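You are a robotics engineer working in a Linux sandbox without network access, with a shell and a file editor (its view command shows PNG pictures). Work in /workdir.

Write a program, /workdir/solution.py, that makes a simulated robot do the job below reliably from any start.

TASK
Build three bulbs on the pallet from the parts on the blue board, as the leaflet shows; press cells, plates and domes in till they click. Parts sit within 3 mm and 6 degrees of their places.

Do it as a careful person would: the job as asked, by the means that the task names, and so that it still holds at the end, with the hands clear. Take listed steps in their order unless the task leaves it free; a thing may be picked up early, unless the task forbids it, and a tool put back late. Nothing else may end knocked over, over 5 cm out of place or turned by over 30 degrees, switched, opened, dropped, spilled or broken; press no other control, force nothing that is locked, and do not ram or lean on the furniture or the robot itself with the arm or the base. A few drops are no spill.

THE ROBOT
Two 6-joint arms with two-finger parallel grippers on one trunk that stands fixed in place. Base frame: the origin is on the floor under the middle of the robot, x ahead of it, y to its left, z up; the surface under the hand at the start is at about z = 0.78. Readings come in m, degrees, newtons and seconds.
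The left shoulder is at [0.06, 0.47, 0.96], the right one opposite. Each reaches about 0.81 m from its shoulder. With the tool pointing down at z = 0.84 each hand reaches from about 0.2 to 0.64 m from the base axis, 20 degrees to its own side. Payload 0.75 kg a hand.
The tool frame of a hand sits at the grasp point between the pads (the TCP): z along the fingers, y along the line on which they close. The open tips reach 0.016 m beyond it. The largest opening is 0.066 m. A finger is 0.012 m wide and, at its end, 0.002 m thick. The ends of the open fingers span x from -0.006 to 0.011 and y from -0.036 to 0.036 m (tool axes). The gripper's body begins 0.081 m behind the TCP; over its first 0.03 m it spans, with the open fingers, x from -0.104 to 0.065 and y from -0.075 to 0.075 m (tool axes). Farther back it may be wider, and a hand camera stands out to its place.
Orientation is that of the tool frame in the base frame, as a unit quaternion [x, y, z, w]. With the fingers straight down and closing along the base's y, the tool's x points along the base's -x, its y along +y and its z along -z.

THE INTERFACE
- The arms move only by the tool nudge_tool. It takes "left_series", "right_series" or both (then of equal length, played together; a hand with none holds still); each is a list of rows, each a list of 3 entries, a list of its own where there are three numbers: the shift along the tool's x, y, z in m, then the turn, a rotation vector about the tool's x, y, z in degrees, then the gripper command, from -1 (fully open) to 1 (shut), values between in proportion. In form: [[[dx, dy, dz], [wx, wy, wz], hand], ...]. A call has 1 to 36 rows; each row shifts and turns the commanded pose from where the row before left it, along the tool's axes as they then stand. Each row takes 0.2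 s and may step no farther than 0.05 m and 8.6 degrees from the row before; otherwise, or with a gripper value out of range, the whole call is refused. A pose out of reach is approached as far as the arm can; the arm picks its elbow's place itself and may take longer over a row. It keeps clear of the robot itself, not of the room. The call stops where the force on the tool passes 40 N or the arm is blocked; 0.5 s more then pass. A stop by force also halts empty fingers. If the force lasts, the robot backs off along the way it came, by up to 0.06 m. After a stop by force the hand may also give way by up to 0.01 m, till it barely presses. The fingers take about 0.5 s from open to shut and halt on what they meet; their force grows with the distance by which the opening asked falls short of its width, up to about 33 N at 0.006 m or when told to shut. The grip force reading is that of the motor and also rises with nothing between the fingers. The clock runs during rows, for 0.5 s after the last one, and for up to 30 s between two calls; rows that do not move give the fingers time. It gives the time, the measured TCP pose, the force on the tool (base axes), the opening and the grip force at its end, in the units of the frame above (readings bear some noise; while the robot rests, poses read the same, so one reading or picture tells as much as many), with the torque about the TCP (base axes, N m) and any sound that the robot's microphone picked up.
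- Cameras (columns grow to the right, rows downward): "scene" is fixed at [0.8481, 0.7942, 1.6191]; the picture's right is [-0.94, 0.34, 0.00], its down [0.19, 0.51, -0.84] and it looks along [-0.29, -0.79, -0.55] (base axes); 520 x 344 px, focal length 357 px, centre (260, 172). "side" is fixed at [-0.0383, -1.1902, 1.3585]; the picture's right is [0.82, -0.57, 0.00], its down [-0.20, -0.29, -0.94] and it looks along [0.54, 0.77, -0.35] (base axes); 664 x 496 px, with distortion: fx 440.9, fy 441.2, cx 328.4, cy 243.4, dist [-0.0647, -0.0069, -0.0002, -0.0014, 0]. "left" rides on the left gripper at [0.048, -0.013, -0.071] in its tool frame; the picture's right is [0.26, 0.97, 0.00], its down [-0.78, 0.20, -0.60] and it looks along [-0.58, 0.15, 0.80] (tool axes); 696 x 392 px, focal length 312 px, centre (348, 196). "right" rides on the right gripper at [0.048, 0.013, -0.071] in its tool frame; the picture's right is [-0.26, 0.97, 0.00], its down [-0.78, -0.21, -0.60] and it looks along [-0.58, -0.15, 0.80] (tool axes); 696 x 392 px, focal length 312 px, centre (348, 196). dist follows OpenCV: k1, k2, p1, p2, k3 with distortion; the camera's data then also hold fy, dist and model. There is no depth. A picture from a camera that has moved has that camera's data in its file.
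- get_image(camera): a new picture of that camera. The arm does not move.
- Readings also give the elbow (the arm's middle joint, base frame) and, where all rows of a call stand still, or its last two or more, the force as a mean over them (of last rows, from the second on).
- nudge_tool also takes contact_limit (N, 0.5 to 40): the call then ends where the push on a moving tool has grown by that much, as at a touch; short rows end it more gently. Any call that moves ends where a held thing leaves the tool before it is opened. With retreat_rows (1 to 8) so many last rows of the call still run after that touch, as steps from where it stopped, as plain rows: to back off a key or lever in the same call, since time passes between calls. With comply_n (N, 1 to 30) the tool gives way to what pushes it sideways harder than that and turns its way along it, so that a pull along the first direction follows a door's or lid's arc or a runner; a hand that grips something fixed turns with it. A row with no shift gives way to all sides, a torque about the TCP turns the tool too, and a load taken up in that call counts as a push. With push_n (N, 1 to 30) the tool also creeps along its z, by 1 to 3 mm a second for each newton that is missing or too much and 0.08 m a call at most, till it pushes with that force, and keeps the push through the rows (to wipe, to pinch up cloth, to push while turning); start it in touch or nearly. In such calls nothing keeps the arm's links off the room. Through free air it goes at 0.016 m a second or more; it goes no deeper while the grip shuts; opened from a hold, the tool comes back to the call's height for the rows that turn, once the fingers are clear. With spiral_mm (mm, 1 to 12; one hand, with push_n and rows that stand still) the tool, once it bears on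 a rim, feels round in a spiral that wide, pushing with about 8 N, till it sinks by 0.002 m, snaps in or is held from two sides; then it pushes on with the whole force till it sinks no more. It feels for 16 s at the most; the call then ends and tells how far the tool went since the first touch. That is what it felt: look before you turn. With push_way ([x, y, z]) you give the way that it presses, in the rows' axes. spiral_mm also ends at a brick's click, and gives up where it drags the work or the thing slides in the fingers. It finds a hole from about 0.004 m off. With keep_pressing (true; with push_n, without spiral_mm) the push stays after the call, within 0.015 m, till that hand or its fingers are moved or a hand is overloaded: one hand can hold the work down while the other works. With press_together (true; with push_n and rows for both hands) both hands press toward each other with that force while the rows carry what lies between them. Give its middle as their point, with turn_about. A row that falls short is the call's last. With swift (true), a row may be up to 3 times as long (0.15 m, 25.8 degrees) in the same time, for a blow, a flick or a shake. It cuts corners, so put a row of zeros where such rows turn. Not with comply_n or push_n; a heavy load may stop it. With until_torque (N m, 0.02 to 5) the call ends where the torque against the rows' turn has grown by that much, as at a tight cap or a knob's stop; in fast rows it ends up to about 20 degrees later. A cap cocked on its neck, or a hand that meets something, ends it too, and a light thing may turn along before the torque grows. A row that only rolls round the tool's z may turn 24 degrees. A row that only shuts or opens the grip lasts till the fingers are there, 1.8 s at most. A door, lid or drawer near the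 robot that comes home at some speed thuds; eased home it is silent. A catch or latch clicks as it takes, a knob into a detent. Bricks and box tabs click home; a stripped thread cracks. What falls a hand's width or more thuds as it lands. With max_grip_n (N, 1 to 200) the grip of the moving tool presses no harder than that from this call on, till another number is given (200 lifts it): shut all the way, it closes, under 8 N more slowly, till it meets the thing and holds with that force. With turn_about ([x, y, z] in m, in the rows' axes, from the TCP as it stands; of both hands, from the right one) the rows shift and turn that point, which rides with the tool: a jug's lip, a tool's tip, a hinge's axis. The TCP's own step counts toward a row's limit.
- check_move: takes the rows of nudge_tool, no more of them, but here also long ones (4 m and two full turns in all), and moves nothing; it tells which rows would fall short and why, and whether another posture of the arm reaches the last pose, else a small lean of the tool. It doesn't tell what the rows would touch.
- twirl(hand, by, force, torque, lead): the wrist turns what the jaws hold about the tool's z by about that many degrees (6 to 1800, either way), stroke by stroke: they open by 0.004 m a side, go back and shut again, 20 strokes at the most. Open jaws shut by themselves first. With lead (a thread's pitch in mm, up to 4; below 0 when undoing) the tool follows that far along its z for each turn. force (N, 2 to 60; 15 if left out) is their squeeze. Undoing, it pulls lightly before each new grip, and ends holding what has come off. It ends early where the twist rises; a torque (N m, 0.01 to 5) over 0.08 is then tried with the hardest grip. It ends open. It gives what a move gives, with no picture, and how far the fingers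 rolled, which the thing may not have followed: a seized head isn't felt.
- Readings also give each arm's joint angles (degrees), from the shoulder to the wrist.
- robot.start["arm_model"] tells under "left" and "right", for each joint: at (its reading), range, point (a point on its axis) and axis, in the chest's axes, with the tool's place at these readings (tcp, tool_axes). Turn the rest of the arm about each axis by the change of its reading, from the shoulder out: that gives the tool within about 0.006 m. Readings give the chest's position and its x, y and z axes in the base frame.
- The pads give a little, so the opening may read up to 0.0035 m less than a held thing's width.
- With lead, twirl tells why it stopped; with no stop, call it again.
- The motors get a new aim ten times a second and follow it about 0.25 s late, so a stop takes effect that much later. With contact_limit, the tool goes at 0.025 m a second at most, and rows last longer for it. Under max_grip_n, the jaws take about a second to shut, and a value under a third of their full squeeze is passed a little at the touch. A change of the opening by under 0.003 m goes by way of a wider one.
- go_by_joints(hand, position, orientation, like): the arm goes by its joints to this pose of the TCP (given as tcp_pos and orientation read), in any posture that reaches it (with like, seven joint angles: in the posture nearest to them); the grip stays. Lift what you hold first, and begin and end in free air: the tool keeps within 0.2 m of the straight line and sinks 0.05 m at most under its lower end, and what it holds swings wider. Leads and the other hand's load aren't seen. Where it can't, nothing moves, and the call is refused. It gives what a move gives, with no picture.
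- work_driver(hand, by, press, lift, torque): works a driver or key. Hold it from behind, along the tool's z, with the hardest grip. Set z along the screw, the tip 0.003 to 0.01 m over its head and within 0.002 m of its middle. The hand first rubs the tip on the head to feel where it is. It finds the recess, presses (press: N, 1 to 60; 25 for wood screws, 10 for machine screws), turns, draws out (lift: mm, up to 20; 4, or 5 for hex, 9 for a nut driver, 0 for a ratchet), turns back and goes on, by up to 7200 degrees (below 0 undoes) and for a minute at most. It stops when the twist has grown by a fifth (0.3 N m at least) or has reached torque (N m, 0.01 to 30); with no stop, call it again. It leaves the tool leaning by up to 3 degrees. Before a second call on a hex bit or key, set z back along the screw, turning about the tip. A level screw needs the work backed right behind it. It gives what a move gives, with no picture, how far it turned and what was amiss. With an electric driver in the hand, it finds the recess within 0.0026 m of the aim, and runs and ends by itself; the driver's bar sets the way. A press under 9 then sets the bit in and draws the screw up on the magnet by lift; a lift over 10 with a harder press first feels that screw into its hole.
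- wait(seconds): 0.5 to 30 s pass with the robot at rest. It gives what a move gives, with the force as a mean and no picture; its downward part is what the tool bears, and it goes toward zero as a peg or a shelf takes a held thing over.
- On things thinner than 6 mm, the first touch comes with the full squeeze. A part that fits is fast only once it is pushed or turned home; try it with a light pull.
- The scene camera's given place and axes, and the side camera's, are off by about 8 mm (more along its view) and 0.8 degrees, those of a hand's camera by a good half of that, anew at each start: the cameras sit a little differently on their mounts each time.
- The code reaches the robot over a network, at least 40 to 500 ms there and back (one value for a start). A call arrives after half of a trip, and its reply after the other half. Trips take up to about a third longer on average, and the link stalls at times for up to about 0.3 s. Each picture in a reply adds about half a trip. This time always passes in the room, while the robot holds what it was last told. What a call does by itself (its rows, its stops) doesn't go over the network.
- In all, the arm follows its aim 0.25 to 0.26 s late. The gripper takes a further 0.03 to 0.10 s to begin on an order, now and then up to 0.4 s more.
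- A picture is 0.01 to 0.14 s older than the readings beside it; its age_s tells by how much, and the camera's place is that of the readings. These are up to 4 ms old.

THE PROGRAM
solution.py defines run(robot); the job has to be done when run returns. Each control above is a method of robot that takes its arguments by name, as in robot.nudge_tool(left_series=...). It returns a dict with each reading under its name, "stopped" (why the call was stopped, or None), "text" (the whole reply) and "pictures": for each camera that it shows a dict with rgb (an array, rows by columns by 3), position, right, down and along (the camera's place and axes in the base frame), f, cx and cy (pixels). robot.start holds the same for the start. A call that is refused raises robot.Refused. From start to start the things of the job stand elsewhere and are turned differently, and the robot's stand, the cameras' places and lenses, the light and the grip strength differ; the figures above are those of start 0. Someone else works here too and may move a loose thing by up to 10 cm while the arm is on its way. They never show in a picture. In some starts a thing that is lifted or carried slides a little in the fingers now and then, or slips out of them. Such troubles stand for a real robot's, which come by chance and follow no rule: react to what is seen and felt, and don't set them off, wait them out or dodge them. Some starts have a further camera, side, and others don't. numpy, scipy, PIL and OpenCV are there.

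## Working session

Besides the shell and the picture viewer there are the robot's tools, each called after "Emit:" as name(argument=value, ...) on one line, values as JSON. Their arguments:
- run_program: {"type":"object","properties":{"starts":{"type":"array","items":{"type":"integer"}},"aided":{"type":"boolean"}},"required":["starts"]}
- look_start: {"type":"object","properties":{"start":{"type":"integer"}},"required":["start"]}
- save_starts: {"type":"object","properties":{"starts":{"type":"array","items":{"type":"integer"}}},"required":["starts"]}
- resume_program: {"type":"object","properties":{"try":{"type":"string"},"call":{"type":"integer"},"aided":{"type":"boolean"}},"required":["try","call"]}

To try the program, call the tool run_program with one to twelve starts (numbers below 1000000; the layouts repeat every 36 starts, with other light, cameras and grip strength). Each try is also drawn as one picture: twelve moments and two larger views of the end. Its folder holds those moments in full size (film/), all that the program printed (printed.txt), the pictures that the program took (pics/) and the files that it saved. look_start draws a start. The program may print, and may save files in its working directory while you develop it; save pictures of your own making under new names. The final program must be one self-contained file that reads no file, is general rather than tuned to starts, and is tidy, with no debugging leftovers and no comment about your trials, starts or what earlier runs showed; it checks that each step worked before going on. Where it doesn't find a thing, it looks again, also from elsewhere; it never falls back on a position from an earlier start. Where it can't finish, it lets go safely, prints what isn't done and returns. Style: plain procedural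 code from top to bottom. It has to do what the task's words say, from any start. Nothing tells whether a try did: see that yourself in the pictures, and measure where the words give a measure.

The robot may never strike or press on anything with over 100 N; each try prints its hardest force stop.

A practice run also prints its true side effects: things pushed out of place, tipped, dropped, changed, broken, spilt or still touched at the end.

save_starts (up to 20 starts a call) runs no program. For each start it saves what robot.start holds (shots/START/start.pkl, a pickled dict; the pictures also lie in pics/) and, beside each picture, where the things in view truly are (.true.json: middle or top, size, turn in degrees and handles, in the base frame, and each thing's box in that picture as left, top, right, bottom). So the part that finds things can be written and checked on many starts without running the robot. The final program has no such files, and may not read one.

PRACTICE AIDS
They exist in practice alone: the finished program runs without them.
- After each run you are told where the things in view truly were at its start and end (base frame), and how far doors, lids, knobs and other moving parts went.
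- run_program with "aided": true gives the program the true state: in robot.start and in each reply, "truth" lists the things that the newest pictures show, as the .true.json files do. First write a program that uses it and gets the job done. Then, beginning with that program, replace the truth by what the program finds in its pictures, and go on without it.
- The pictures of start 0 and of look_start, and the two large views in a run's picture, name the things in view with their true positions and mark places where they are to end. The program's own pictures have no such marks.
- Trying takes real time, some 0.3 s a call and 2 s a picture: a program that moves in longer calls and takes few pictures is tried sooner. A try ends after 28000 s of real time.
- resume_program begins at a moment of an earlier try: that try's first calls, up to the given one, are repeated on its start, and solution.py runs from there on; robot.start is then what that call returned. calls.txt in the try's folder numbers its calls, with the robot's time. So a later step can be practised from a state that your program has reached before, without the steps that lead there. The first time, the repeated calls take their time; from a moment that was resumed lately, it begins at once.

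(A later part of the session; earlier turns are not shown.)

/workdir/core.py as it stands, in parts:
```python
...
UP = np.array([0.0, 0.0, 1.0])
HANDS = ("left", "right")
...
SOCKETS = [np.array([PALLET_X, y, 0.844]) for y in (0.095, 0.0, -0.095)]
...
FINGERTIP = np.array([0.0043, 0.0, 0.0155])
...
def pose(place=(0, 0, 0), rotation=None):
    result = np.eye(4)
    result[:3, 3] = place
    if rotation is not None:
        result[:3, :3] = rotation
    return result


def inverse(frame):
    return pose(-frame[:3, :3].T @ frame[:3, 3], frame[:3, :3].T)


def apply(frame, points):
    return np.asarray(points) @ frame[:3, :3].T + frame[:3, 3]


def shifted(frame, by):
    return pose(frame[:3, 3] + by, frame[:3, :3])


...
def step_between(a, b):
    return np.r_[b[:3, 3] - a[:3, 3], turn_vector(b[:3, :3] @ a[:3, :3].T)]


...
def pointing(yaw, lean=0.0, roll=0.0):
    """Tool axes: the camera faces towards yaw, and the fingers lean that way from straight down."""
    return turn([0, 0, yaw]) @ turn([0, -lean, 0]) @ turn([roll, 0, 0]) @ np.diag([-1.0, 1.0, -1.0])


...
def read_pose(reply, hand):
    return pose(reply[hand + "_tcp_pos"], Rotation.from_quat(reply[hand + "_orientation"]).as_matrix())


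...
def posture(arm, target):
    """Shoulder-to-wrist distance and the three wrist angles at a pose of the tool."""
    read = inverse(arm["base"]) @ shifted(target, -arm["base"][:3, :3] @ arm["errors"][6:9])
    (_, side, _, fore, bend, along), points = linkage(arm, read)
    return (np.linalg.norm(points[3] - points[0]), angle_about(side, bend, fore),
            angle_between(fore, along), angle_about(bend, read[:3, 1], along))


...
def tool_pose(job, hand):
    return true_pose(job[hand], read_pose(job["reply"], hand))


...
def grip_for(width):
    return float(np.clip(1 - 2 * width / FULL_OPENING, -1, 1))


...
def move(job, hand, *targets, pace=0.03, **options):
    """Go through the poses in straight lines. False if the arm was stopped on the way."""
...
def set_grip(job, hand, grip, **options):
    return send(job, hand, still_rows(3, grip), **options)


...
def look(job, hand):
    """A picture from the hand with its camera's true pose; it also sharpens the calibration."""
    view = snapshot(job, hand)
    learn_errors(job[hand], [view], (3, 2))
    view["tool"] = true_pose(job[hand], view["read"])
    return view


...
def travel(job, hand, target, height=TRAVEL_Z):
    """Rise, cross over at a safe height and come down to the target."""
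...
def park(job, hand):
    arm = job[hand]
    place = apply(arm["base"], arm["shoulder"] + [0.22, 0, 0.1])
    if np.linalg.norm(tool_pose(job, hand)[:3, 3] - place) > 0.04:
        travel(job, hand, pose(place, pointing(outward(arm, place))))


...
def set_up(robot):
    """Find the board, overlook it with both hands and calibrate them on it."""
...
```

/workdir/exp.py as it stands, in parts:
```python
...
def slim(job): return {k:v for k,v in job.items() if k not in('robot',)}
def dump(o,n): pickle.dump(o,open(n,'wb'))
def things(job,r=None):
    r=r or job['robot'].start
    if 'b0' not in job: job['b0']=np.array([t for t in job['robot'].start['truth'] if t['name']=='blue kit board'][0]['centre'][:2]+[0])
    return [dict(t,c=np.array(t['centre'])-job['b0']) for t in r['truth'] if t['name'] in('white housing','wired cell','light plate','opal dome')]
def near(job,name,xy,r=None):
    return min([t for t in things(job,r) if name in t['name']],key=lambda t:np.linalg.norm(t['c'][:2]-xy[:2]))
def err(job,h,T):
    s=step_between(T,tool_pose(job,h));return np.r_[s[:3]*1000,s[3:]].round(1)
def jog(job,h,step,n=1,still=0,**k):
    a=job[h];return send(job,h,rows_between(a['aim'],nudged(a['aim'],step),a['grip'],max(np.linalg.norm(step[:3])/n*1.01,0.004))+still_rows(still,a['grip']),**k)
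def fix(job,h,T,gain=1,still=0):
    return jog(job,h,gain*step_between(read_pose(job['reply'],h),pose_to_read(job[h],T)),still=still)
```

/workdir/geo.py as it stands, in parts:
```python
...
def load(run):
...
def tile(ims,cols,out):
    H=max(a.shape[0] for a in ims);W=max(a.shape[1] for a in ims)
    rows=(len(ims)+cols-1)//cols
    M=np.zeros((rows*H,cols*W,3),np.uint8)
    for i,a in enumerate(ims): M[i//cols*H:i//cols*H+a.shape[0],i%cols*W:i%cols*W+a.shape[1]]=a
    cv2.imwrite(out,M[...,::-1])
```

```bash
cd /workdir && cat src/2_cam.py src/5_go.py && cat exp.py && cat solution.py
```

```text
# ---------------------------------------------------------------- pictures and edges

def picture_pose(picture):
    u, _, v = np.linalg.svd(np.array([picture["right"], picture["down"], picture["along"]]).T)
    return pose(picture["position"], u @ v)


def make_view(picture, frame):
    return {"rgb": picture["rgb"], "frame": frame, "f": picture["f"],
            "centre": np.array([picture["cx"], picture["cy"]]) - 0.5}


def project(view, points, frame=None):
    frame = view["frame"] if frame is None else frame
    local = (np.asarray(points) - frame[:3, 3]) @ frame[:3, :3]
    pixels = local[..., :2] / np.maximum(local[..., 2:], 1e-3) * view["f"] + view["centre"]
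    return np.clip(pixels, -9000, 9000)


def sample(image, pixels):
    """Values of an image at an array of pixels; zero outside it."""
    flat = np.ascontiguousarray(pixels, np.float32).reshape(-1, 2)
    width = 4096 if len(flat) > 4096 else max(len(flat), 1)
    grid = np.resize(flat, (max(-(-len(flat) // width), 1), width, 2))
    values = cv2.remap(image, grid, None, cv2.INTER_LINEAR).reshape((-1,) + image.shape[2:])
    return values[:len(flat)].reshape(pixels.shape[:-1] + image.shape[2:])


def smooth(view, sigma=0.7):
    return cv2.GaussianBlur(view["rgb"].astype(np.float32), (0, 0), sigma)


def fill_hull(mask, pixels, value=1):
    cv2.fillConvexPoly(mask, cv2.convexHull(np.round(pixels).astype(np.int32)), value)


def free_of_fingers(view, mount, width):
    """The mask of the pixels that the fingers leave free."""
    hidden = np.zeros(view["rgb"].shape[:2], np.uint8)
    for side in (-1, 1):
        for shape in (FINGER_WEDGE, FINGER_ROOT):
            fill_hull(hidden, project(view, (shape + [0, width / 2, 0]) * [1, side, 1], mount))
    hidden[[0, -1]] = hidden[:, [0, -1]] = 1
    return 1 - cv2.dilate(hidden, np.ones((5, 5), np.uint8))


def image_normals(view, points, tangents, outwards, frame=None):
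    """Pixels of points on an edge, and there the edge's normal towards its outer side."""
    pixels = project(view, points, frame)
    along = unit(project(view, points + 1e-4 * tangents, frame) - pixels)
    normals = np.stack([-along[:, 1], along[:, 0]], -1)
    facing = ((project(view, points + 1e-4 * outwards, frame) - pixels) * normals).sum(1)
    return pixels, normals * np.where(facing < 0, -1, 1)[:, None]


def seek_edges(image, free, pixels, normals, reach, least, channel=None):
    """Along each normal, the steepest fall of the image within reach: its pixel, and if it counts."""
    offsets = np.arange(-reach - 1.5, reach + 1.51, 0.5)
    line = pixels[:, None] + offsets[None, :, None] * normals[:, None]
    index = np.arange(len(pixels))
    profile = sample(image, line)
    if channel is not None:
        profile = profile[index, :, channel]
    fall = profile[:, :-4] - profile[:, 4:]
    seen = sample(free, line) > 0
    fall = fall * (seen[:, :-4] & seen[:, 4:])
    best = np.argmax(fall[:, 1:-1], 1) + 1
    before, peak, after = fall[index, best - 1], fall[index, best], fall[index, best + 1]
    found = (peak > least) & (peak >= before) & (peak >= after) & (np.minimum(before, after) > 0)
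    offset = offsets[best + 2] + 0.25 * (before - after) / np.minimum(before - 2 * peak + after, -1e-6)
    return pixels + normals * np.where(found, offset, 0)[:, None], found


def slopes(function, sizes):
    """A function's value at zero and its Jacobian there."""
    value = function(np.zeros(len(sizes)))
    steps = np.diag(np.asarray(sizes) * 1e-3)
    return value, np.array([(function(step) - value) / step.sum() for step in steps]).T


def trust(misses, reach):
    return 1 / (1 + (4 * misses / reach) ** 2) ** 2


def random_search(score, sizes, rounds):
    """The best of ever narrower clouds of guesses."""
    random = np.random.default_rng(0)
    best = np.zeros(len(sizes))
    top = score(best)
    for scale, count in rounds:
        for guess in best + random.normal(size=(count, len(sizes))) * sizes * scale:
            value = score(guess)
            if value > top:
                best, top = guess, value
    return best


# ---------------------------------------------------------------- finding the board

def blueness(view):
    rgb = smooth(view, 1.2)
    return (rgb[..., 2] - rgb[..., 0]) / (rgb[..., 2] + rgb[..., 0] + 20)


def on_board(points, margin=0.0):
    return (abs(points[..., 0]) < BOARD_HALF[0] + margin) & (abs(points[..., 1]) < BOARD_HALF[1] + margin)


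def find_board(views):
    """The board's rough pose in the robot's frame, and how well it stands out as a blue oblong."""
    cell = 0.005
    xs, ys = np.arange(-0.1, 1.0, cell), np.arange(-1.0, 1.0, cell)
    grid = np.stack([*np.meshgrid(xs, ys, indexing="ij"), np.full((len(xs), len(ys)), BOARD_Z)], -1)
    votes, seen = np.zeros(grid.shape[:2], np.float32), np.zeros(grid.shape[:2], np.float32)
    for view in views:
        pixels = project(view, grid)
        free = view.get("free", np.ones(view["rgb"].shape[:2], np.uint8))
        votes += sample(((blueness(view) > 0.15) * free).astype(np.float32), pixels)
        seen += sample(free, pixels)
    blue = np.minimum(1.5 * votes / np.maximum(seen, 1), 1)
    span = np.arange(-92, 93) * cell
    patch = np.stack([*np.meshgrid(span, span, indexing="ij"), np.zeros((len(span),) * 2)], -1)
    best = (-1.0, None)
    for yaw in sorted(np.arange(-20, 21, 2.0), key=abs):
        local = patch @ turn([0, 0, yaw])
        inside = on_board(local) & ~(abs(local[..., :2] - [PALLET_X, 0]) < PALLET_HALF).all(-1)
        around = on_board(local, 0.05) & ~on_board(local)
        kernel = (inside / inside.sum() - around / around.sum()).astype(np.float32)
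        match = cv2.filter2D(blue, -1, kernel, borderType=cv2.BORDER_CONSTANT)
        i, j = np.unravel_index(np.argmax(match), match.shape)
        if match[i, j] > best[0] + 0.005:
            best = (match[i, j], pose([xs[i], ys[j], 0], turn([0, 0, yaw])))
    return best[1], best[0]


# ---------------------------------------------------------------- calibration

def finger_edges(view, mount, width):
    points, tangents, outwards = [], [], []
    for side in (-1, 1):
        mirror = np.array([1, side, 1])
        for (start, end), count, out in zip(FINGER_EDGES, (10, 30, 30), ([0, 0, 1], [-1, 0, 0], [1, 1, 1])):
            points.append((np.linspace(start, end, count + 4)[2:-2] + [0, width / 2, 0]) * mirror)
            tangents.append(np.tile((end - start) * mirror, (count, 1)))
            outwards.append(np.tile(out * mirror, (count, 1)))
    points = np.vstack(points)
    return (points,) + image_normals(view, points, unit(np.vstack(tangents)), np.vstack(outwards), mount)


def calibrate_mount(arm, views):
    """Find how the camera sits on the hand, from the outlines of the fingers."""
    sizes = np.array([0.004] * 3 + [0.4] * 3)
    bright = [smooth(view).max(2) for view in views]
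    backdrop = np.max([b for b, view in zip(bright, views) if view["width"] > FULL_OPENING - 0.001], 0)
    backdrop = cv2.GaussianBlur(np.clip(backdrop, 50, 130), (0, 0), 2)
    points, _, normals = finger_edges(views[0], arm["read_mount"], FULL_OPENING)

    def contrast(shift):
        pixels = project(views[0], points, shifted(arm["read_mount"], shift))
        return (sample(backdrop, pixels + 3 * normals) - sample(backdrop, pixels - 3 * normals)).sum()

    error = np.r_[random_search(contrast, sizes[:3], ((1.2, 2500), (0.4, 400), (0.15, 200))), 0, 0, 0]
    whole = np.ones(backdrop.shape, np.uint8)
    for reach in (8, 6, 4, 3, 2, 2):
        mount = nudged(arm["read_mount"], error)
        normal, pull = np.diag(1 / sizes ** 2), -error / sizes ** 2
        for view, image in zip(views, bright):
            spots, pixels, ways = finger_edges(view, mount, view["width"])
            edges, found = seek_edges(-image, whole, pixels, ways, reach, 20)
            misses, jacobian = slopes(
                lambda step: ((project(view, spots, nudged(mount, step)) - edges) * ways).sum(1), sizes)
            weights = found * trust(misses, reach)
            normal += jacobian.T @ (weights[:, None] * jacobian)
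            pull -= jacobian.T @ (weights * misses)
        error = error + np.linalg.solve(normal, pull)
    arm["mount"] = nudged(arm["read_mount"], error)


def landmarks():
    """Points on the edges of the board and its fixtures, their outward directions and a channel."""
    points, outwards, channels = [], [], []
    for x, half, z, channel in ((0, BOARD_HALF, BOARD_Z, 0), (PALLET_X, PALLET_HALF, PALLET_Z, 1)):
        for out in spokes(4).round():
            middle = np.array([x, 0, z]) + out * [*half, 0]
            side = cross(UP, out) * [*half, 0] * 0.95
            count = int(np.linalg.norm(side) / 0.0035)
            points.append(np.linspace(middle - side, middle + side, count))
            outwards.append(np.tile(out, (count, 1)))
            channels += [channel] * count
    rims = [((*xy, top), radius, 1) for xy, radius, top in HOLDERS]
    rims += [(socket, radius, sense) for socket in SOCKETS for radius, sense in zip(SOCKET_RADII, (1, -1))]
    for centre, radius, sense in rims:
        count = int(8 + 800 * radius)
        points.append(circle(centre, radius, count))
        outwards.append(sense * spokes(count))
        channels += [1] * count
    return np.vstack(points), np.vstack(outwards), np.array(channels)


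def camera_pose(arm, view, errors=None):
    return true_pose(arm, view["read"], errors) @ arm["mount"]


def camera_slopes(arm, view):
    """How the camera's pose changes with the arm's errors."""
    frame = camera_pose(arm, view)
    return slopes(lambda step: step_between(frame, camera_pose(arm, view, arm["errors"] + step)), ERROR_SIZES)[1]


def landmark_image(view, rough):
    """Channel 0 falls outwards at the board's edge, and channel 1 at a fixture's rim."""
    rgb = smooth(view)
    if not rough:
        return np.dstack([rgb[..., 2] - rgb[..., 0], rgb[..., 0]])
    blue = blueness(view) > 0.12
    dark = ~blue & (rgb.max(2) < 120)
    return np.dstack([cv2.GaussianBlur(10.0 * blue - 10.0 * dark, (0, 0), 0.6), 0 * blue]).astype(np.float32)


def landmark_evidence(arm, view, reach):
    """What one picture's landmarks say about the arm's errors, as normal equations."""
    frame = view["frame"] = camera_pose(arm, view)
    points, outwards, channels = landmarks()
    pixels, normals = image_normals(view, points, np.cross(UP, outwards), outwards)
    seen = (sample(view["free"], pixels) > 0) & ((points - frame[:3, 3]) @ frame[:3, 2] > 0.03)
    if not seen.any():
        return 0.0, 0.0, 0, 0
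    points, pixels, normals = points[seen], pixels[seen], normals[seen]
    image = landmark_image(view, rough=reach > 10)
    edges, found = seek_edges(image, view["free"], pixels, normals, reach, 12, channels[seen])
    misses, jacobian = slopes(lambda step: ((project(view, points, nudged(frame, step)) - edges) * normals).sum(1),
                              [0.01] * 3 + [1] * 3)
    weights = found * trust(misses, reach) / max(1.0, reach / 6) ** 2
    normal = jacobian.T @ (weights[:, None] * jacobian)
    damping = np.linalg.inv(np.eye(6) + normal @ np.diag([0.0002 ** 2] * 3 + [0.04 ** 2] * 3))
    chain = camera_slopes(arm, view)
    information = chain.T @ damping @ normal @ chain
    pull = information @ arm["errors"] - chain.T @ damping @ jacobian.T @ (weights * misses)
    return information, pull, int((found & (abs(misses) < 0.8)).sum()), len(points)


def learn_errors(arm, views, reaches):
    """Fold the landmarks of these pictures into the arm's errors. Gives the share that fit."""
    for reach in reaches:
        information, pull, fitting, seen = [sum(column) for column in
                                            zip(*[landmark_evidence(arm, view, reach) for view in views])]
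        arm["errors"] = np.linalg.solve(arm["information"] + information, arm["pull"] + pull)
    arm["information"] = arm["information"] + information
    arm["pull"] = arm["pull"] + pull
    for view in views:
        view["frame"] = camera_pose(arm, view)
    return fitting / max(seen, 1)


def snapshot(job, hand):
    arm = job[hand]
    picture = job["robot"].get_image(camera=hand)["pictures"][hand]
    view = make_view(picture, None)
    view.update(hand=hand, width=opening(job, hand), read=picture_pose(picture) @ inverse(arm["read_mount"]))
    view.update(frame=camera_pose(arm, view), free=free_of_fingers(view, arm["mount"], view["width"]))
    return view


def look(job, hand):
    """A picture from the hand with its camera's true pose; it also sharpens the calibration."""
    view = snapshot(job, hand)
    learn_errors(job[hand], [view], (3, 2))
    view["tool"] = true_pose(job[hand], view["read"])
    return view


def calibrate(arm, views):
    """Learn the camera's mount and the arm's errors from scratch. True if the landmarks fit."""
    calibrate_mount(arm, views)
    for view in views:
        view["free"] = free_of_fingers(view, arm["mount"], view["width"])
    arm.update(information=np.diag(1 / ERROR_SIZES ** 2), pull=np.zeros(len(ERROR_SIZES)))
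    arm["fit"] = learn_errors(arm, views, (110, 80, 60, 40, 25, 15, 8, 6, 4, 3, 2, 2))
    return arm["fit"] > 0.4


def new_arm(start, hand):
    read = read_pose(start, hand)
    mount = inverse(read) @ picture_pose(start["pictures"][hand])
    return {"shoulder": np.array(start["chest position"]) + start["arm_model"][hand]["point"][1],
            "base": np.eye(4), "errors": np.zeros(len(ERROR_SIZES)), "aim": read, "grip": -1.0,
            "read_mount": mount, "mount": mount, "held": None}
# ---------------------------------------------------------------- getting about

TRAVEL_Z = 1.0


def travel(job, hand, target, height=TRAVEL_Z):
    """Rise, cross over at a safe height and come down to the target."""
    arm = job[hand]
    start = tool_pose(job, hand)
    ends = [within_reach(arm, shifted(end, UP * max(height - end[2, 3], 0))) for end in (start, target)]
    rolls = [posture(arm, end)[3] for end in ends]
    if abs(rolls[0] - rolls[1]) > 120:
        middle = (ends[0][:3, 3] + ends[1][:3, 3]) / 2
        ends.insert(1, within_reach(arm, pose(middle, pointing(outward(arm, middle) - sum(rolls) / 2))))
    return move(job, hand, *ends, target, pace=0.04)


def within_reach(arm, target):
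    """The pose itself, or else the same drawn in towards the shoulder."""
    inward = -turn([0, 0, outward(arm, target[:3, 3])])[:, 0]
    for _ in range(40):
        if posture(arm, target)[0] < 0.59:
            break
        target = shifted(target, 0.005 * inward)
    return target


def park(job, hand):
    arm = job[hand]
    place = apply(arm["base"], arm["shoulder"] + [0.22, 0, 0.1])
    if np.linalg.norm(tool_pose(job, hand)[:3, 3] - place) > 0.04:
        travel(job, hand, pose(place, pointing(outward(arm, place))))


def viewing_pose(arm, target, distance, slant, yaw):
    """The tool's pose that shows the target just above the fingertips, seen at this slant."""
    axes = pointing(yaw, slant - 20)
    return pose(target - distance * pointing(yaw, slant)[:, 2] - axes @ arm["read_mount"][:3, 3], axes)


def survey_poses(arm):
    """Poses from which this arm overlooks its share of the board."""
    poses = []
    for k, y in enumerate((-0.38, -0.23, -0.08, 0.08, 0.23, 0.38)):
        for x, slants, swing in ((-0.08, (5, 15, 25), 25), (0.11, (22, 32, 40), -20)):
            target = np.array([x, y, BOARD_Z])
            yaw = 0.6 * outward(arm, target) + swing * (-1) ** k
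            for slant in slants:
                option = viewing_pose(arm, target, 0.28 / np.cos(np.radians(slant)), slant, yaw)
                if reachable(arm, option):
                    poses.append(option)
                    break
    return poses


def set_up(robot):
    """Find the board, overlook it with both hands and calibrate them on it."""
    start = robot.start
    job = {"robot": robot, "reply": start, "survey": []}
    views = [make_view(start["pictures"]["scene"], picture_pose(start["pictures"]["scene"]))]
    for hand in HANDS:
        job[hand] = new_arm(start, hand)
        view = make_view(start["pictures"][hand], picture_pose(start["pictures"][hand]))
        views.append(dict(view, free=free_of_fingers(view, job[hand]["mount"], opening(job, hand))))
    board, _ = find_board(views)
    for hand in HANDS:
        job[hand]["base"] = inverse(board)
    for hand, other in (HANDS, HANDS[::-1]):
        park(job, other)
        poses = survey_poses(job[hand])
        views = []
        for target in (poses[-8:] if hand == "left" else poses[:10]):
            travel(job, hand, target, height=0)
            views.append(snapshot(job, hand))
        set_grip(job, hand, 0.0)
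        views.append(snapshot(job, hand))
        set_grip(job, hand, -1.0)
        calibrate(job[hand], views)
        job["survey"] += views
    return job
"""helpers for experiments"""
from core import *
import pickle,core
np.set_printoptions(precision=4,suppress=True,linewidth=160)
def slim(job): return {k:v for k,v in job.items() if k not in('robot',)}
def dump(o,n): pickle.dump(o,open(n,'wb'))
def things(job,r=None):
    r=r or job['robot'].start
    if 'b0' not in job: job['b0']=np.array([t for t in job['robot'].start['truth'] if t['name']=='blue kit board'][0]['centre'][:2]+[0])
    return [dict(t,c=np.array(t['centre'])-job['b0']) for t in r['truth'] if t['name'] in('white housing','wired cell','light plate','opal dome')]
def near(job,name,xy,r=None):
    return min([t for t in things(job,r) if name in t['name']],key=lambda t:np.linalg.norm(t['c'][:2]-xy[:2]))
def err(job,h,T):
    s=step_between(T,tool_pose(job,h));return np.r_[s[:3]*1000,s[3:]].round(1)
def jog(job,h,step,n=1,still=0,**k):
    a=job[h];return send(job,h,rows_between(a['aim'],nudged(a['aim'],step),a['grip'],max(np.linalg.norm(step[:3])/n*1.01,0.004))+still_rows(still,a['grip']),**k)
def fix(job,h,T,gain=1,still=0):
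    return jog(job,h,gain*step_between(read_pose(job['reply'],h),pose_to_read(job[h],T)),still=still)
import sys; sys.path.insert(0,'/workdir')
from exp import *
def run(robot):
    job=set_up(robot); print([job[h]['fit'] for h in HANDS],len(job['survey']))
    h='right';arm=job[h];V=[]
    rng=np.random.default_rng(0)
    T0=pose([0.058,0,0.93],pointing(20))
    travel(job,h,T0)
    for mode in('plain','still','gain','dither'):
      for k in range(4):
        T=shifted(T0,rng.uniform(-1,1,3)*[.02,.02,.015])
        move(job,h,T);o=[err(job,h,T)[:3]]
        if mode=='dither':
            rows=[];A=arm['aim'];cur=A
            for i,a in enumerate((6,5,4,3,2,1,0)):
                for s in(1,-1):
                    nx=shifted(A,s*a*1e-3*np.array([.7,-.7,.7*(-1)**i]));rows+=rows_between(cur,nx,-1,.05);cur=nx
            send(job,h,rows);o.append(err(job,h,T)[:3])
        for i in range(5):
            fix(job,h,T,gain=.6 if mode=='gain' else 1,still=3 if mode=='still' else 0);o.append(err(job,h,T)[:3])
        print(mode,*o,err(job,h,T)[3:])
    def shot(h,c,dist,slant,yaw):
        T=viewing_pose(job[h],c,dist,slant,yaw)
        if not reachable(job[h],T): print('unreachable',c,yaw);return
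        travel(job,h,T,0.95);V.append(look(job,h))
    d=near(job,'dome',np.array([-.082,-.418]))['c'];p=near(job,'plate',np.array([-.079,-.127]))['c']
    shot(h,d,.13,62,-60);shot(h,d,.13,45,-30);shot(h,d,.14,60,0);shot(h,d,.15,10,0)
    shot(h,p,.12,55,30);shot(h,p,.11,10,30);shot(h,p,.11,40,90)
    shot(h,np.array([.058,-.095,.83]),.13,5,20);shot(h,np.array([.058,-.095,.83]),.14,25,20)
    T=pose([-.1,-.1,1.0],pointing(30));travel(job,h,T)
    H='left'
    for yaw,c,sl in((-90,[-.1,-.1,1.08],90),(-70,[-.1,-.1,1.08],80)):
        shot(H,np.array(c),.35,sl,yaw)
    travel(job,h,pose([-.1,-.1,1.0],pointing(90)));V.append(snapshot(job,H))
    park(job,h)
    c=near(job,'cell',np.array([-.038,.185]))['c'];g=near(job,'housing',np.array([.175,.438]))['c']
    shot(H,c,.17,50,-120);shot(H,c,.17,45,-60);shot(H,c,.17,45,0);shot(H,c+[0,0,.02],.12,5,-40)
    shot(H,g,.16,60,0);shot(H,g,.16,60,-20);shot(H,g+[0,0,.02],.15,15,0)
    g=near(job,'housing',np.array([-.094,.308]))['c'];shot(H,g+[0,0,.02],.13,0,-40);shot(H,g+[0,0,.02],.13,25,-40)
    dump((slim(job),V,things(job)),'job.pkl')
```

```bash
cd /workdir && cat rect.py geo.py mont.py tab.py; ls start0/pics; cat start0/pics/000_scene.json | head -50; ls shots/0 shots/0/pics; python -c "
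import json;print(json.dumps(json.load(open('shots/0/pics/000_scene.true.json')))[:3000])"
```

```text
from exp import *
import geo
def rect(v,o,ex,ey,w,h,res,grid=0.01,gam=1):
    """image on the plane through o; w=(x0,x1) h=(y0,y1)"""
    X,Y=np.meshgrid(np.arange(w[0],w[1],res),np.arange(h[1],h[0],-res))
    uv=project(v,o+X[...,None]*ex+Y[...,None]*ey).astype(np.float32)
    im=cv2.remap(v['rgb'],uv,None,cv2.INTER_CUBIC);im=(255*(im/255.)**gam).astype(np.uint8)
    for x in np.arange(np.ceil(w[0]/grid),w[1]/grid)*grid:
        for y in np.arange(np.ceil(h[0]/grid),h[1]/grid)*grid:
            cv2.drawMarker(im,(int(round((x-w[0])/res)),int(round((h[1]-y)/res))),(255,0,0) if abs(x)+abs(y)>1e-6 else (255,255,0),cv2.MARKER_CROSS,5)
    return im
def side(v,o,w,h,res,**k):
    d=o-v['frame'][:3,3];ex=unit(cross(d,UP));return rect(v,o,ex,UP,w,h,res,**k)
import numpy as np, cv2, pickle
from dev import *
def load(run):
    log=pickle.load(open(f'/workdir/runs/{run}/log.pkl','rb')); out=[]; last=None; cmd={}
    for k,a,r in log:
        if k=='pic':
            out.append(dict(cam=a,pic=r['pictures'][a],r=last,truth=r.get('truth'),cmd=cmd.get(a)))
        else:
            last=r
            if k=='nudge': cmd[a[0]]=a[3]
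    return log[0][2],out
def camera(pic):
    R=np.array([pic['right'],pic['down'],pic['along']]).T
    u,s,v=np.linalg.svd(R)
    return dict(p=np.array(pic['position']),R=u@v,f=pic['f'],c=np.array([pic['cx'],pic['cy']]))
def proj(cam,P):
    X=(P-cam['p'])@cam['R']
    return X[...,:2]/np.maximum(X[...,2:],1e-3)*cam['f']+cam['c']-0.5
def back(cam,uv,z):
    uv=np.asarray(uv,float)
    d=np.concatenate([(uv+0.5-cam['c'])/cam['f'],np.ones(uv.shape[:-1]+(1,))],-1)@cam['R'].T
    return cam['p']+d*((z-cam['p'][2])/d[...,2:])
def ortho(cam,rgb,x0,x1,y0,y1,z,res=0.001):
    X,Y=np.meshgrid(np.arange(x1,x0,-res),np.arange(y1,y0,-res),indexing='ij')
    uv=proj(cam,np.stack([X,Y,np.full_like(X,z)],-1)).astype(np.float32)
    return cv2.remap(rgb,uv[...,0],uv[...,1],cv2.INTER_CUBIC)
def circ(c,r,n=60):
    a=np.arange(n)*2*np.pi/n
    return np.array(c)+r*np.stack([np.cos(a),np.sin(a),0*a],-1)
def tile(ims,cols,out):
    H=max(a.shape[0] for a in ims);W=max(a.shape[1] for a in ims)
    rows=(len(ims)+cols-1)//cols
    M=np.zeros((rows*H,cols*W,3),np.uint8)
    for i,a in enumerate(ims): M[i//cols*H:i//cols*H+a.shape[0],i%cols*W:i%cols*W+a.shape[1]]=a
    cv2.imwrite(out,M[...,::-1])
import cv2,sys,numpy as np
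def mont(files,out,cols=2,s=1.0,rot=False):
    ims=[]
    for f in files:
        a=cv2.imread(f)
        if rot: a=cv2.rotate(a,cv2.ROTATE_180)
        a=cv2.resize(a,None,fx=s,fy=s,interpolation=cv2.INTER_CUBIC if s>1 else cv2.INTER_AREA)
        cv2.putText(a,f.split('/')[-1][:-4],(3,14),0,0.5,(0,255,255),1); ims.append(a)
    H=max(a.shape[0] for a in ims);W=max(a.shape[1] for a in ims)
    rows=(len(ims)+cols-1)//cols
    M=np.zeros((rows*H,cols*W,3),np.uint8)
    for i,a in enumerate(ims): M[i//cols*H:i//cols*H+a.shape[0],i%cols*W:i%cols*W+a.shape[1]]=a
    cv2.imwrite(out,M)
if __name__=='__main__':
    mont(sys.argv[4:],sys.argv[1],int(sys.argv[2]),float(sys.argv[3]))
import json,glob,sys,pickle
def truth(s):
    out=[]
    for f in sorted(glob.glob(f'shots/{s}/pics/*.true.json')):
        for t in json.load(open(f))['things']:
            if not any(t['name']==o['name'] and t['centre']==o['centre'] for o in out): out.append(t)
    return out
if __name__=='__main__':
  for s in range(int(sys.argv[1]),int(sys.argv[2])):
    T=truth(s)
    st=pickle.load(open(f'shots/{s}/start.pkl','rb'))
    print('==',s,list(st['pictures']), st['left_tcp_pos'],st['right_tcp_pos'],st['chest position'])
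    for n in ['bulb pallet','blue kit board','bulb leaflet','white housing','wired cell','light plate','opal dome']:
        print('  ',n[-7:],' | '.join('%.3f %.3f %.3f y%d t%d'%(*t['centre'],t['yaw'],t['tilt']) for t in T if t['name']==n))
    o=[t['name'] for t in T if t['name'] not in ['bulb pallet','blue kit board','bulb leaflet','white housing','wired cell','light plate','opal dome']]
    if o: print(o)
000_left.json
000_left.png
000_right.json
000_right.png
000_scene.json
000_scene.png
000_side.json
000_side.png
{"position": [0.8481, 0.7942, 1.6191], "right": [-0.9392, 0.3434, 0.0], "down": [0.1874, 0.5125, -0.838], "along": [-0.2878, -0.7871, -0.5456], "f": 357.4, "cx": 260.0, "cy": 172.0, "age_s": 0.032}shots/0:
pics
start.pkl

shots/0/pics:
000_left.json
000_left.png
000_left.true.json
000_right.json
000_right.png
000_right.true.json
000_scene.json
000_scene.png
000_scene.true.json
000_side.json
000_side.png
000_side.true.json
{"time_s": 0.0, "things": [{"name": "white housing", "centre": [0.437, 0.06, 0.824], "size": [0.067, 0.067, 0.072], "yaw": -90.0, "tilt": 0, "foot_top_z": [0.788, 0.86], "box": [294, 225, 316, 252]}, {"name": "white housing", "centre": [0.55, 0.288, 0.816], "size": [0.067, 0.067, 0.072], "yaw": -24.0, "tilt": 0, "foot_top_z": [0.78, 0.852], "box": [289, 294, 317, 327]}, {"name": "white housing", "centre": [0.281, 0.158, 0.824], "size": [0.067, 0.067, 0.072], "yaw": -33.0, "tilt": 0, "foot_top_z": [0.788, 0.86], "box": [355, 234, 379, 262]}, {"name": "wired cell", "centre": [0.337, 0.035, 0.825], "size": [0.025, 0.022, 0.074], "yaw": -16.0, "tilt": 0, "foot_top_z": [0.788, 0.861], "box": [324, 218, 333, 238]}, {"name": "light plate", "centre": [0.273, -0.126, 0.795], "size": [0.06, 0.06, 0.015], "yaw": 72.0, "tilt": 0, "foot_top_z": [0.788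, 0.803], "box": [314, 198, 330, 209]}, {"name": "opal dome", "centre": [0.437, -0.36, 0.815], "size": [0.067, 0.067, 0.04], "yaw": -90.0, "tilt": 0, "foot_top_z": [0.795, 0.835], "box": [250, 167, 267, 181]}, {"name": "wired cell", "centre": [0.285, 0.066, 0.825], "size": [0.025, 0.022, 0.074], "yaw": -5.0, "tilt": 0, "foot_top_z": [0.788, 0.861], "box": [344, 221, 352, 241]}, {"name": "light plate", "centre": [0.296, -0.277, 0.804], "size": [0.06, 0.06, 0.015], "yaw": 16.0, "tilt": 0, "foot_top_z": [0.797, 0.812], "box": [291, 176, 307, 185]}, {"name": "opal dome", "centre": [0.457, -0.531, 0.809], "size": [0.067, 0.067, 0.04], "yaw": -35.0, "tilt": 19, "foot_top_z": [0.775, 0.843], "box": [234, 149, 249, 160]}, {"name": "wired cell", "centre": [0.347, -0.08, 0.825], "size": [0.025, 0.022, 0.074], "yaw": 59.0, "tilt": 0, "foot_top_z": [0.788, 0.861], "box": [307, 199, 313, 217]}, {"name": "light plate", "centre": [0.305, -0.375, 0.804], "size": [0.06, 0.06, 0.015], "yaw": 50.0, "tilt": 0, "foot_top_z": [0.797, 0.812], "box": [280, 164, 294, 172]}, {"name": "opal dome", "centre": [0.293, -0.568, 0.8], "size": [0.067, 0.067, 0.04], "yaw": 93.0, "tilt": 0, "foot_top_z": [0.78, 0.82], "box": [266, 141, 280, 153]}, {"name": "bulb pallet", "centre": [0.433, -0.15, 0.816], "size": [0.27, 0.076, 0.056], "yaw": -90.0, "tilt": 0, "foot_top_z": [0.788, 0.844], "box": [257, 178, 303, 235]}, {"name": "blue kit board", "centre": [0.375, -0.15, 0.796], "size": [0.76, 0.24, 0.032], "yaw": -90.0, "tilt": 0, "foot_top_z": [0.78, 0.812], "box": [234, 151, 384, 298]}, {"name": "bulb leaflet", "centre": [0.612, -0.159, 0.913], "size": [0.42, 0.193, 0.265], "yaw": -91.0, "tilt": 0, "foot_top_z": [0.78, 1.046], "box": [193, 128, 278, 271]}]}
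```

View /workdir/start0/pics/000_side.png

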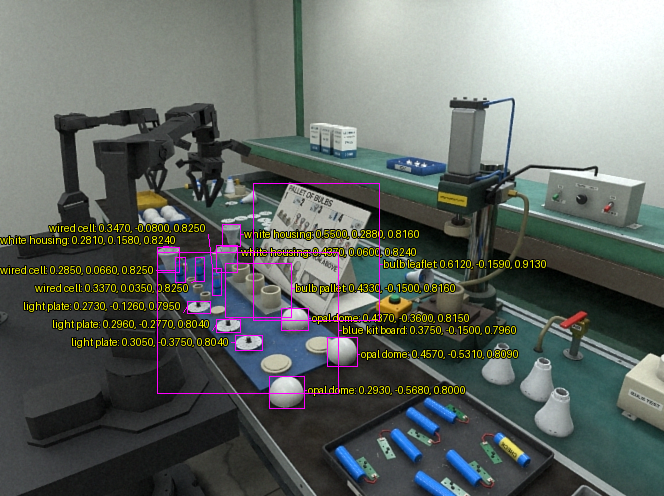

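```bash
cd /workdir && cat > t.py <<'E'
from rect import *
job,V,T=pickle.load(open('runs/006_start0/job.pkl','rb'))
print(len(V))
geo.tile([v['rgb'] for v in V[:9]],3,'v/a.png')
geo.tile([v['rgb'] for v in V[9:]],3,'v/b.png')
for t in T: print(t['name'],t['c'],t['yaw'],t['tilt'])
E
python t.py; ls pics v | head -80
```

```text
16
white housing [0.062 0.21  0.824] -90.0 0
white housing [0.175 0.438 0.816] -24.0 0
white housing [-0.094  0.308  0.824] -33.0 0
wired cell [-0.038  0.185  0.825] -16.0 0
light plate [-0.102  0.024  0.795] 72.0 0
opal dome [ 0.062 -0.21   0.815] -90.0 0
wired cell [-0.09   0.216  0.825] -5.0 0
light plate [-0.079 -0.127  0.804] 16.0 0
opal dome [ 0.082 -0.381  0.809] -35.0 19
wired cell [-0.028  0.07   0.825] 59.0 0
light plate [-0.07  -0.225  0.804] 50.0 0
opal dome [-0.082 -0.418  0.8  ] 93.0 0
pics:

v:
a.png
b.png
```

View /workdir/v/a.png

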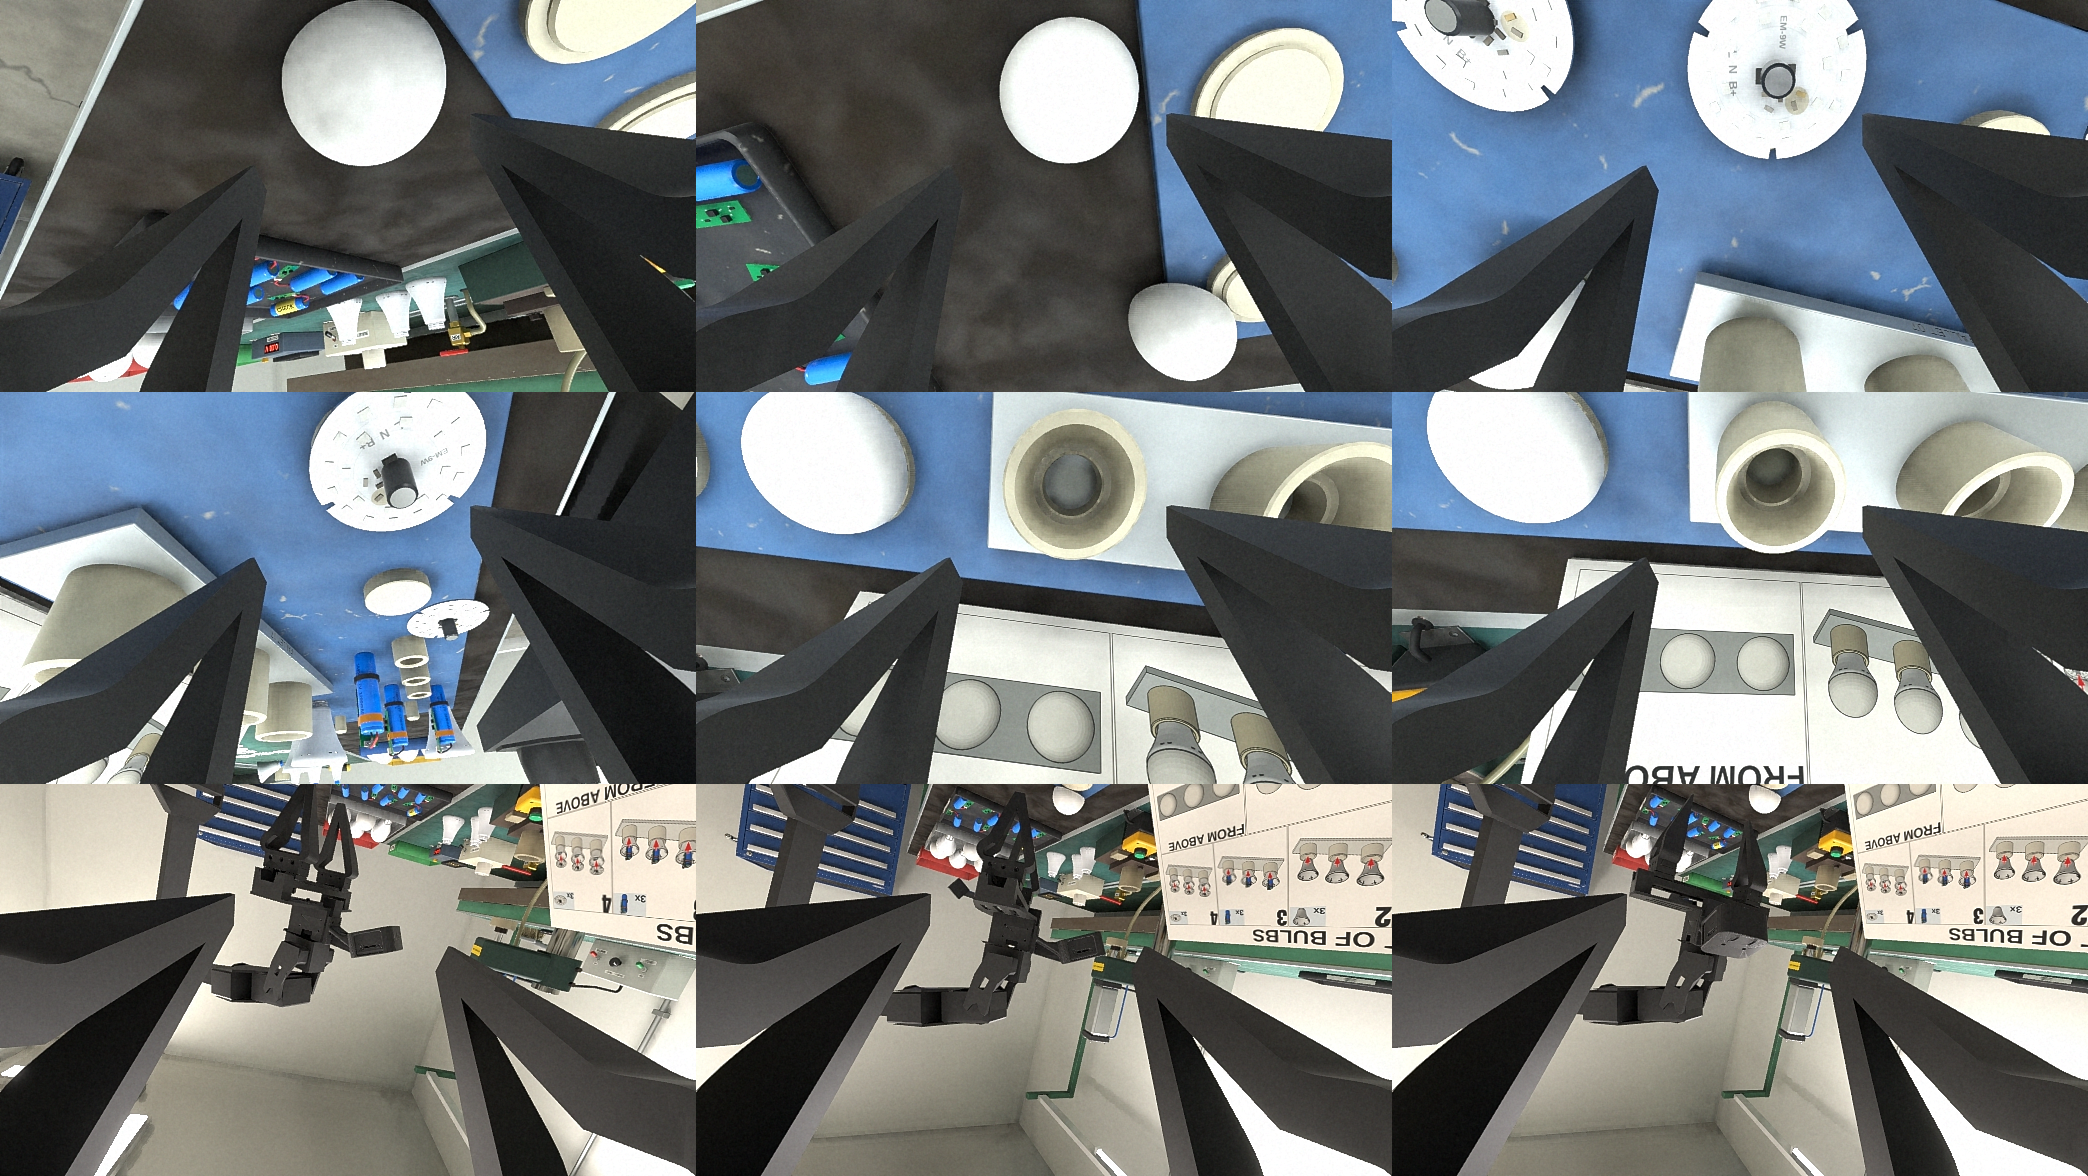

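View /workdir/v/b.png

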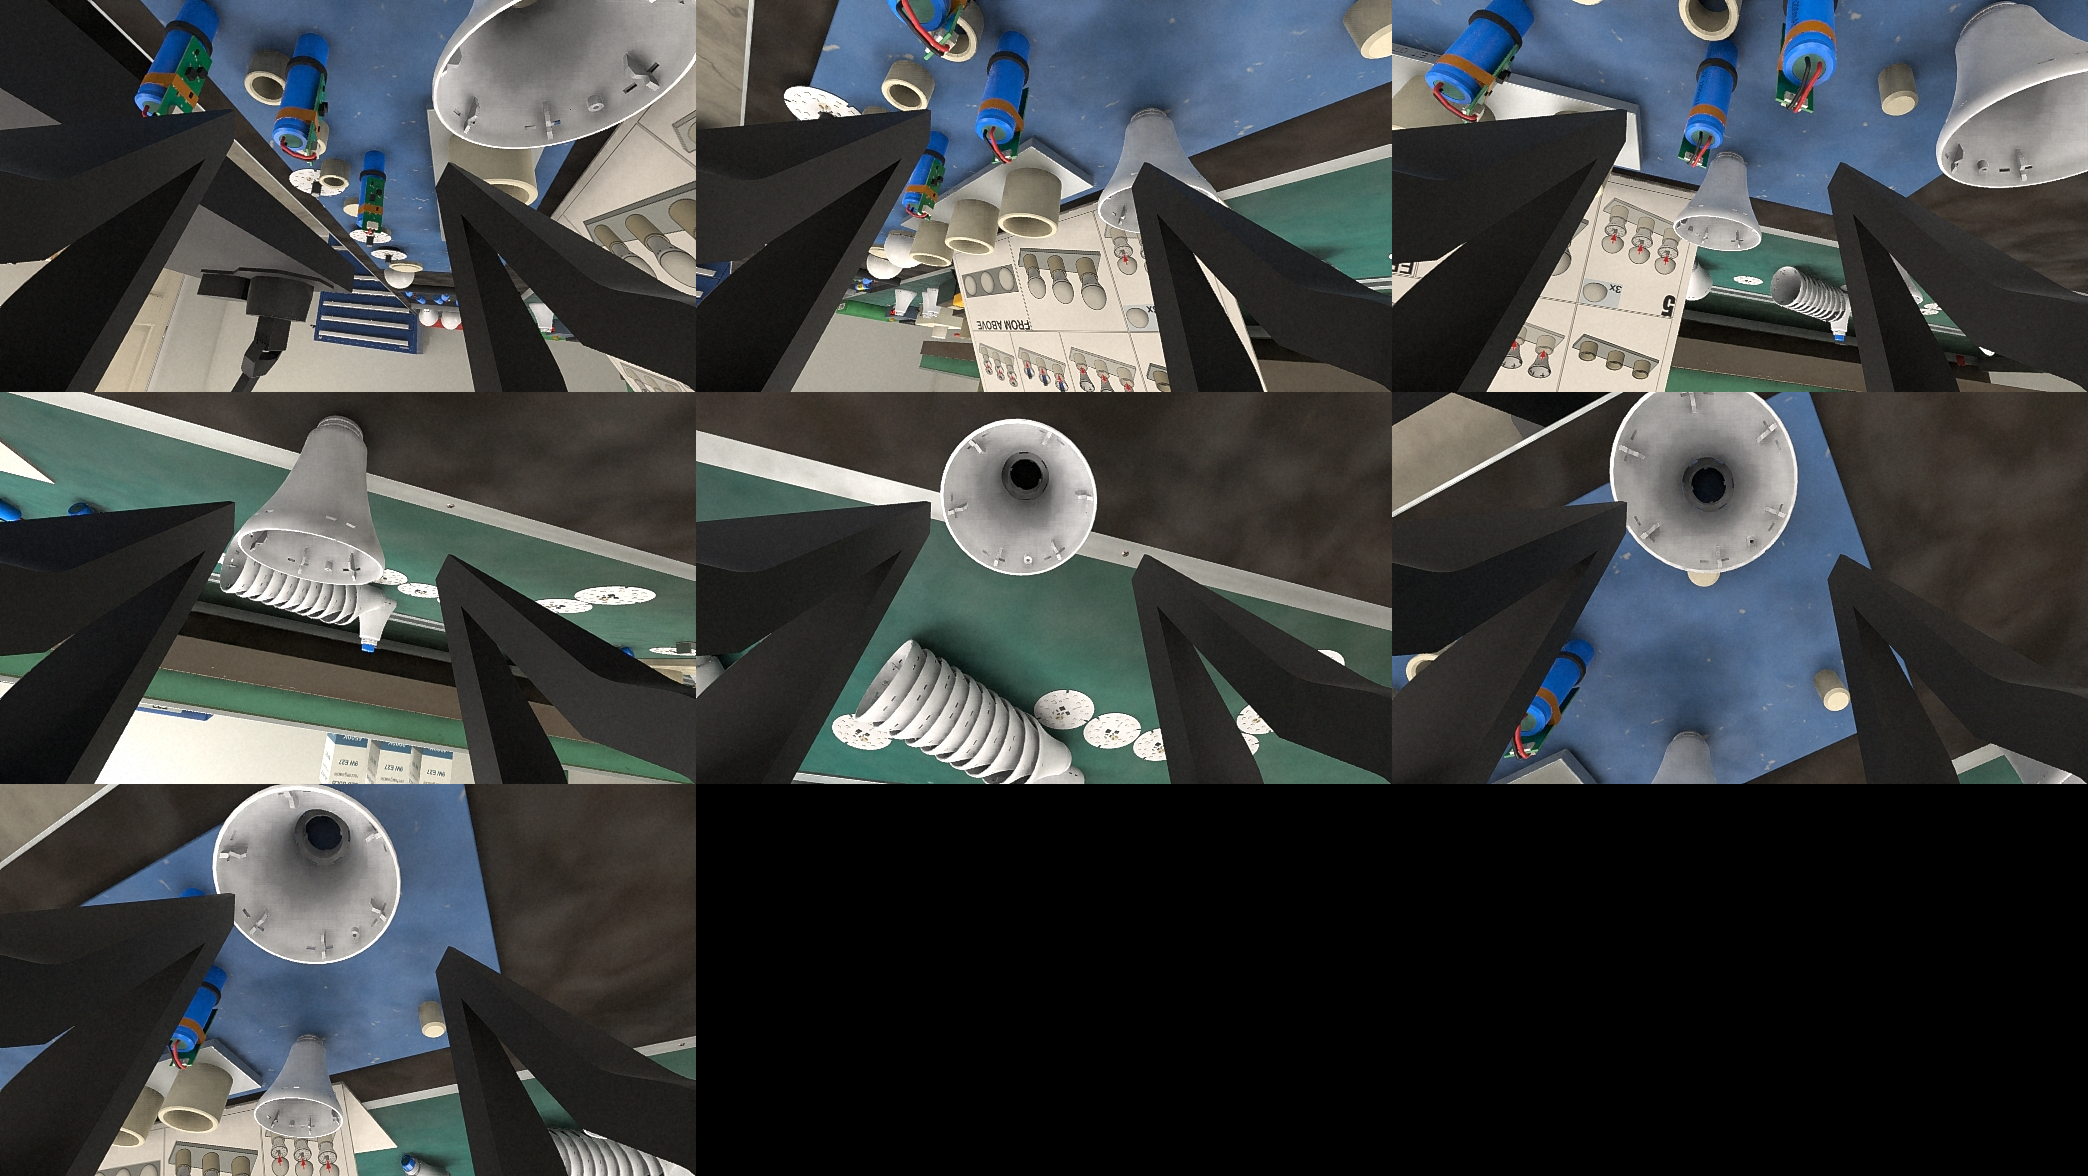

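```bash
cd /workdir && cat >> exp.py <<'E'

class Counted:
    """robot proxy: counts calls, logs sounds"""
    def __init__(s,robot,n=0): s.r=robot;s.n=n;s.start=robot.start;s.verbose=False
    def __getattr__(s,k):
        if k=='Refused': return s.r.Refused
        f=getattr(s.r,k)
        def g(**a):
            r=f(**a);s.n+=1
            if r.get('stopped') or s.verbose or any('sound' in q or 'heard' in q for q in r):
                print('   call',s.n,k,{q:v for q,v in a.items() if 'series' not in q},'stopped:',r.get('stopped'),{q:v for q,v in r.items() if 'sound' in q or 'heard' in q})
            return r
        return g
def checkpoint(job,name):
    print('CHECKPOINT',name,'call',job['robot'].n);dump((slim(job),job['robot'].n),name+'.pkl')
def restore(robot,path):
    job,n=pickle.load(open('/workdir/runs/'+path+'.pkl','rb'));job['robot']=Counted(robot,n);return job
def settle0(job,h,T,tol=.0007,tz=.002,n=6):
    for i in range(n):
        e=step_between(tool_pose(job,h),T)
        if np.linalg.norm(e[:2])<tol and abs(e[2])<tz: break
        fix(job,h,T,.8)
def st(job,h,label='',T=None):
    r=job['reply'];P=tool_pose(job,h)
    print(label,'tip',(apply(P,FINGERTIP)*1000).round(1),'' if T is None else err(job,h,T),'F',r[h+'_ft_force'],'open %.1f'%(r[h+'_opening']*1000),'grip',r[h+'_finger_force'],'lag',(step_between(read_pose(r,h),job[h]['aim'])[:3]*1000).round(1))
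def at_tip(p,R): return pose(np.asarray(p)-R@FINGERTIP,R)
def save(v,name): cv2.imwrite(name+'.png',v['rgb'][...,::-1])
def tr(job,name,xy):
    r=job['robot'].get_image(camera='scene')
    try: t=near(job,name,np.array(xy),r);print('  truth',t['name'],t['c'],t['yaw'],t['tilt'],t['foot_top_z']);return t
    except Exception as e: print('no truth',e)
E
cat > solution.py <<'E'
import sys; sys.path.insert(0,'/workdir')
from exp import *
def run(robot):
    robot=Counted(robot)
    job=set_up(robot); print([job[h]['fit'] for h in HANDS],len(job['survey']));things(job)
    park(job,'right')
    checkpoint(job,'setup')
    h='left';arm=job[h]
    c=near(job,'housing',np.array([.062,.21]))['c']
    R=pointing(-30)
    side=-R[:,1]
    top=c+[0,0,.036]
    G=at_tip(top+side*.032-UP*.009,R)
    print(posture(arm,G))
    arm['grip']=grip_for(.024)
    travel(job,h,shifted(G,UP*.03));settle0(job,h,shifted(G,UP*.03));save(look(job,h),'a0');st(job,h,'pre',G)
    move(job,h,shifted(G,UP*.004),pace=.01);settle0(job,h,G);st(job,h,'at',G);save(look(job,h),'a1')
    set_grip(job,h,1.0);st(job,h,'shut',G);save(look(job,h),'a2');tr(job,'housing',c)
    move(job,h,shifted(G,UP*.07),pace=.015);st(job,h,'up',G);save(look(job,h),'a3');t=tr(job,'housing',c)
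    H=inverse(tool_pose(job,h))@pose(t['c'])
    P=pose(SOCKETS[0]+[0,0,.036+.015])@inverse(H);print(posture(arm,P))
    move(job,h,shifted(P,UP*.01),pace=.02);settle0(job,h,P);st(job,h,'over',P);save(look(job,h),'a4');t=tr(job,'housing',SOCKETS[0])
    checkpoint(job,'over')
    for k in range(8):
        r=jog(job,h,np.array([0,0,-.008,0,0,0]),n=2,still=1);st(job,h,'down',P);t=tr(job,'housing',SOCKETS[0])
    print(r['text']);print([k for k in r])
    save(look(job,h),'a5')
    set_grip(job,h,grip_for(.02));tr(job,'housing',SOCKETS[0])
    jog(job,h,np.array([0,0,.08,0,0,0]),n=6);tr(job,'housing',SOCKETS[0]);save(look(job,h),'a6')
    checkpoint(job,'housed')
E
```

```text
(no output)
```

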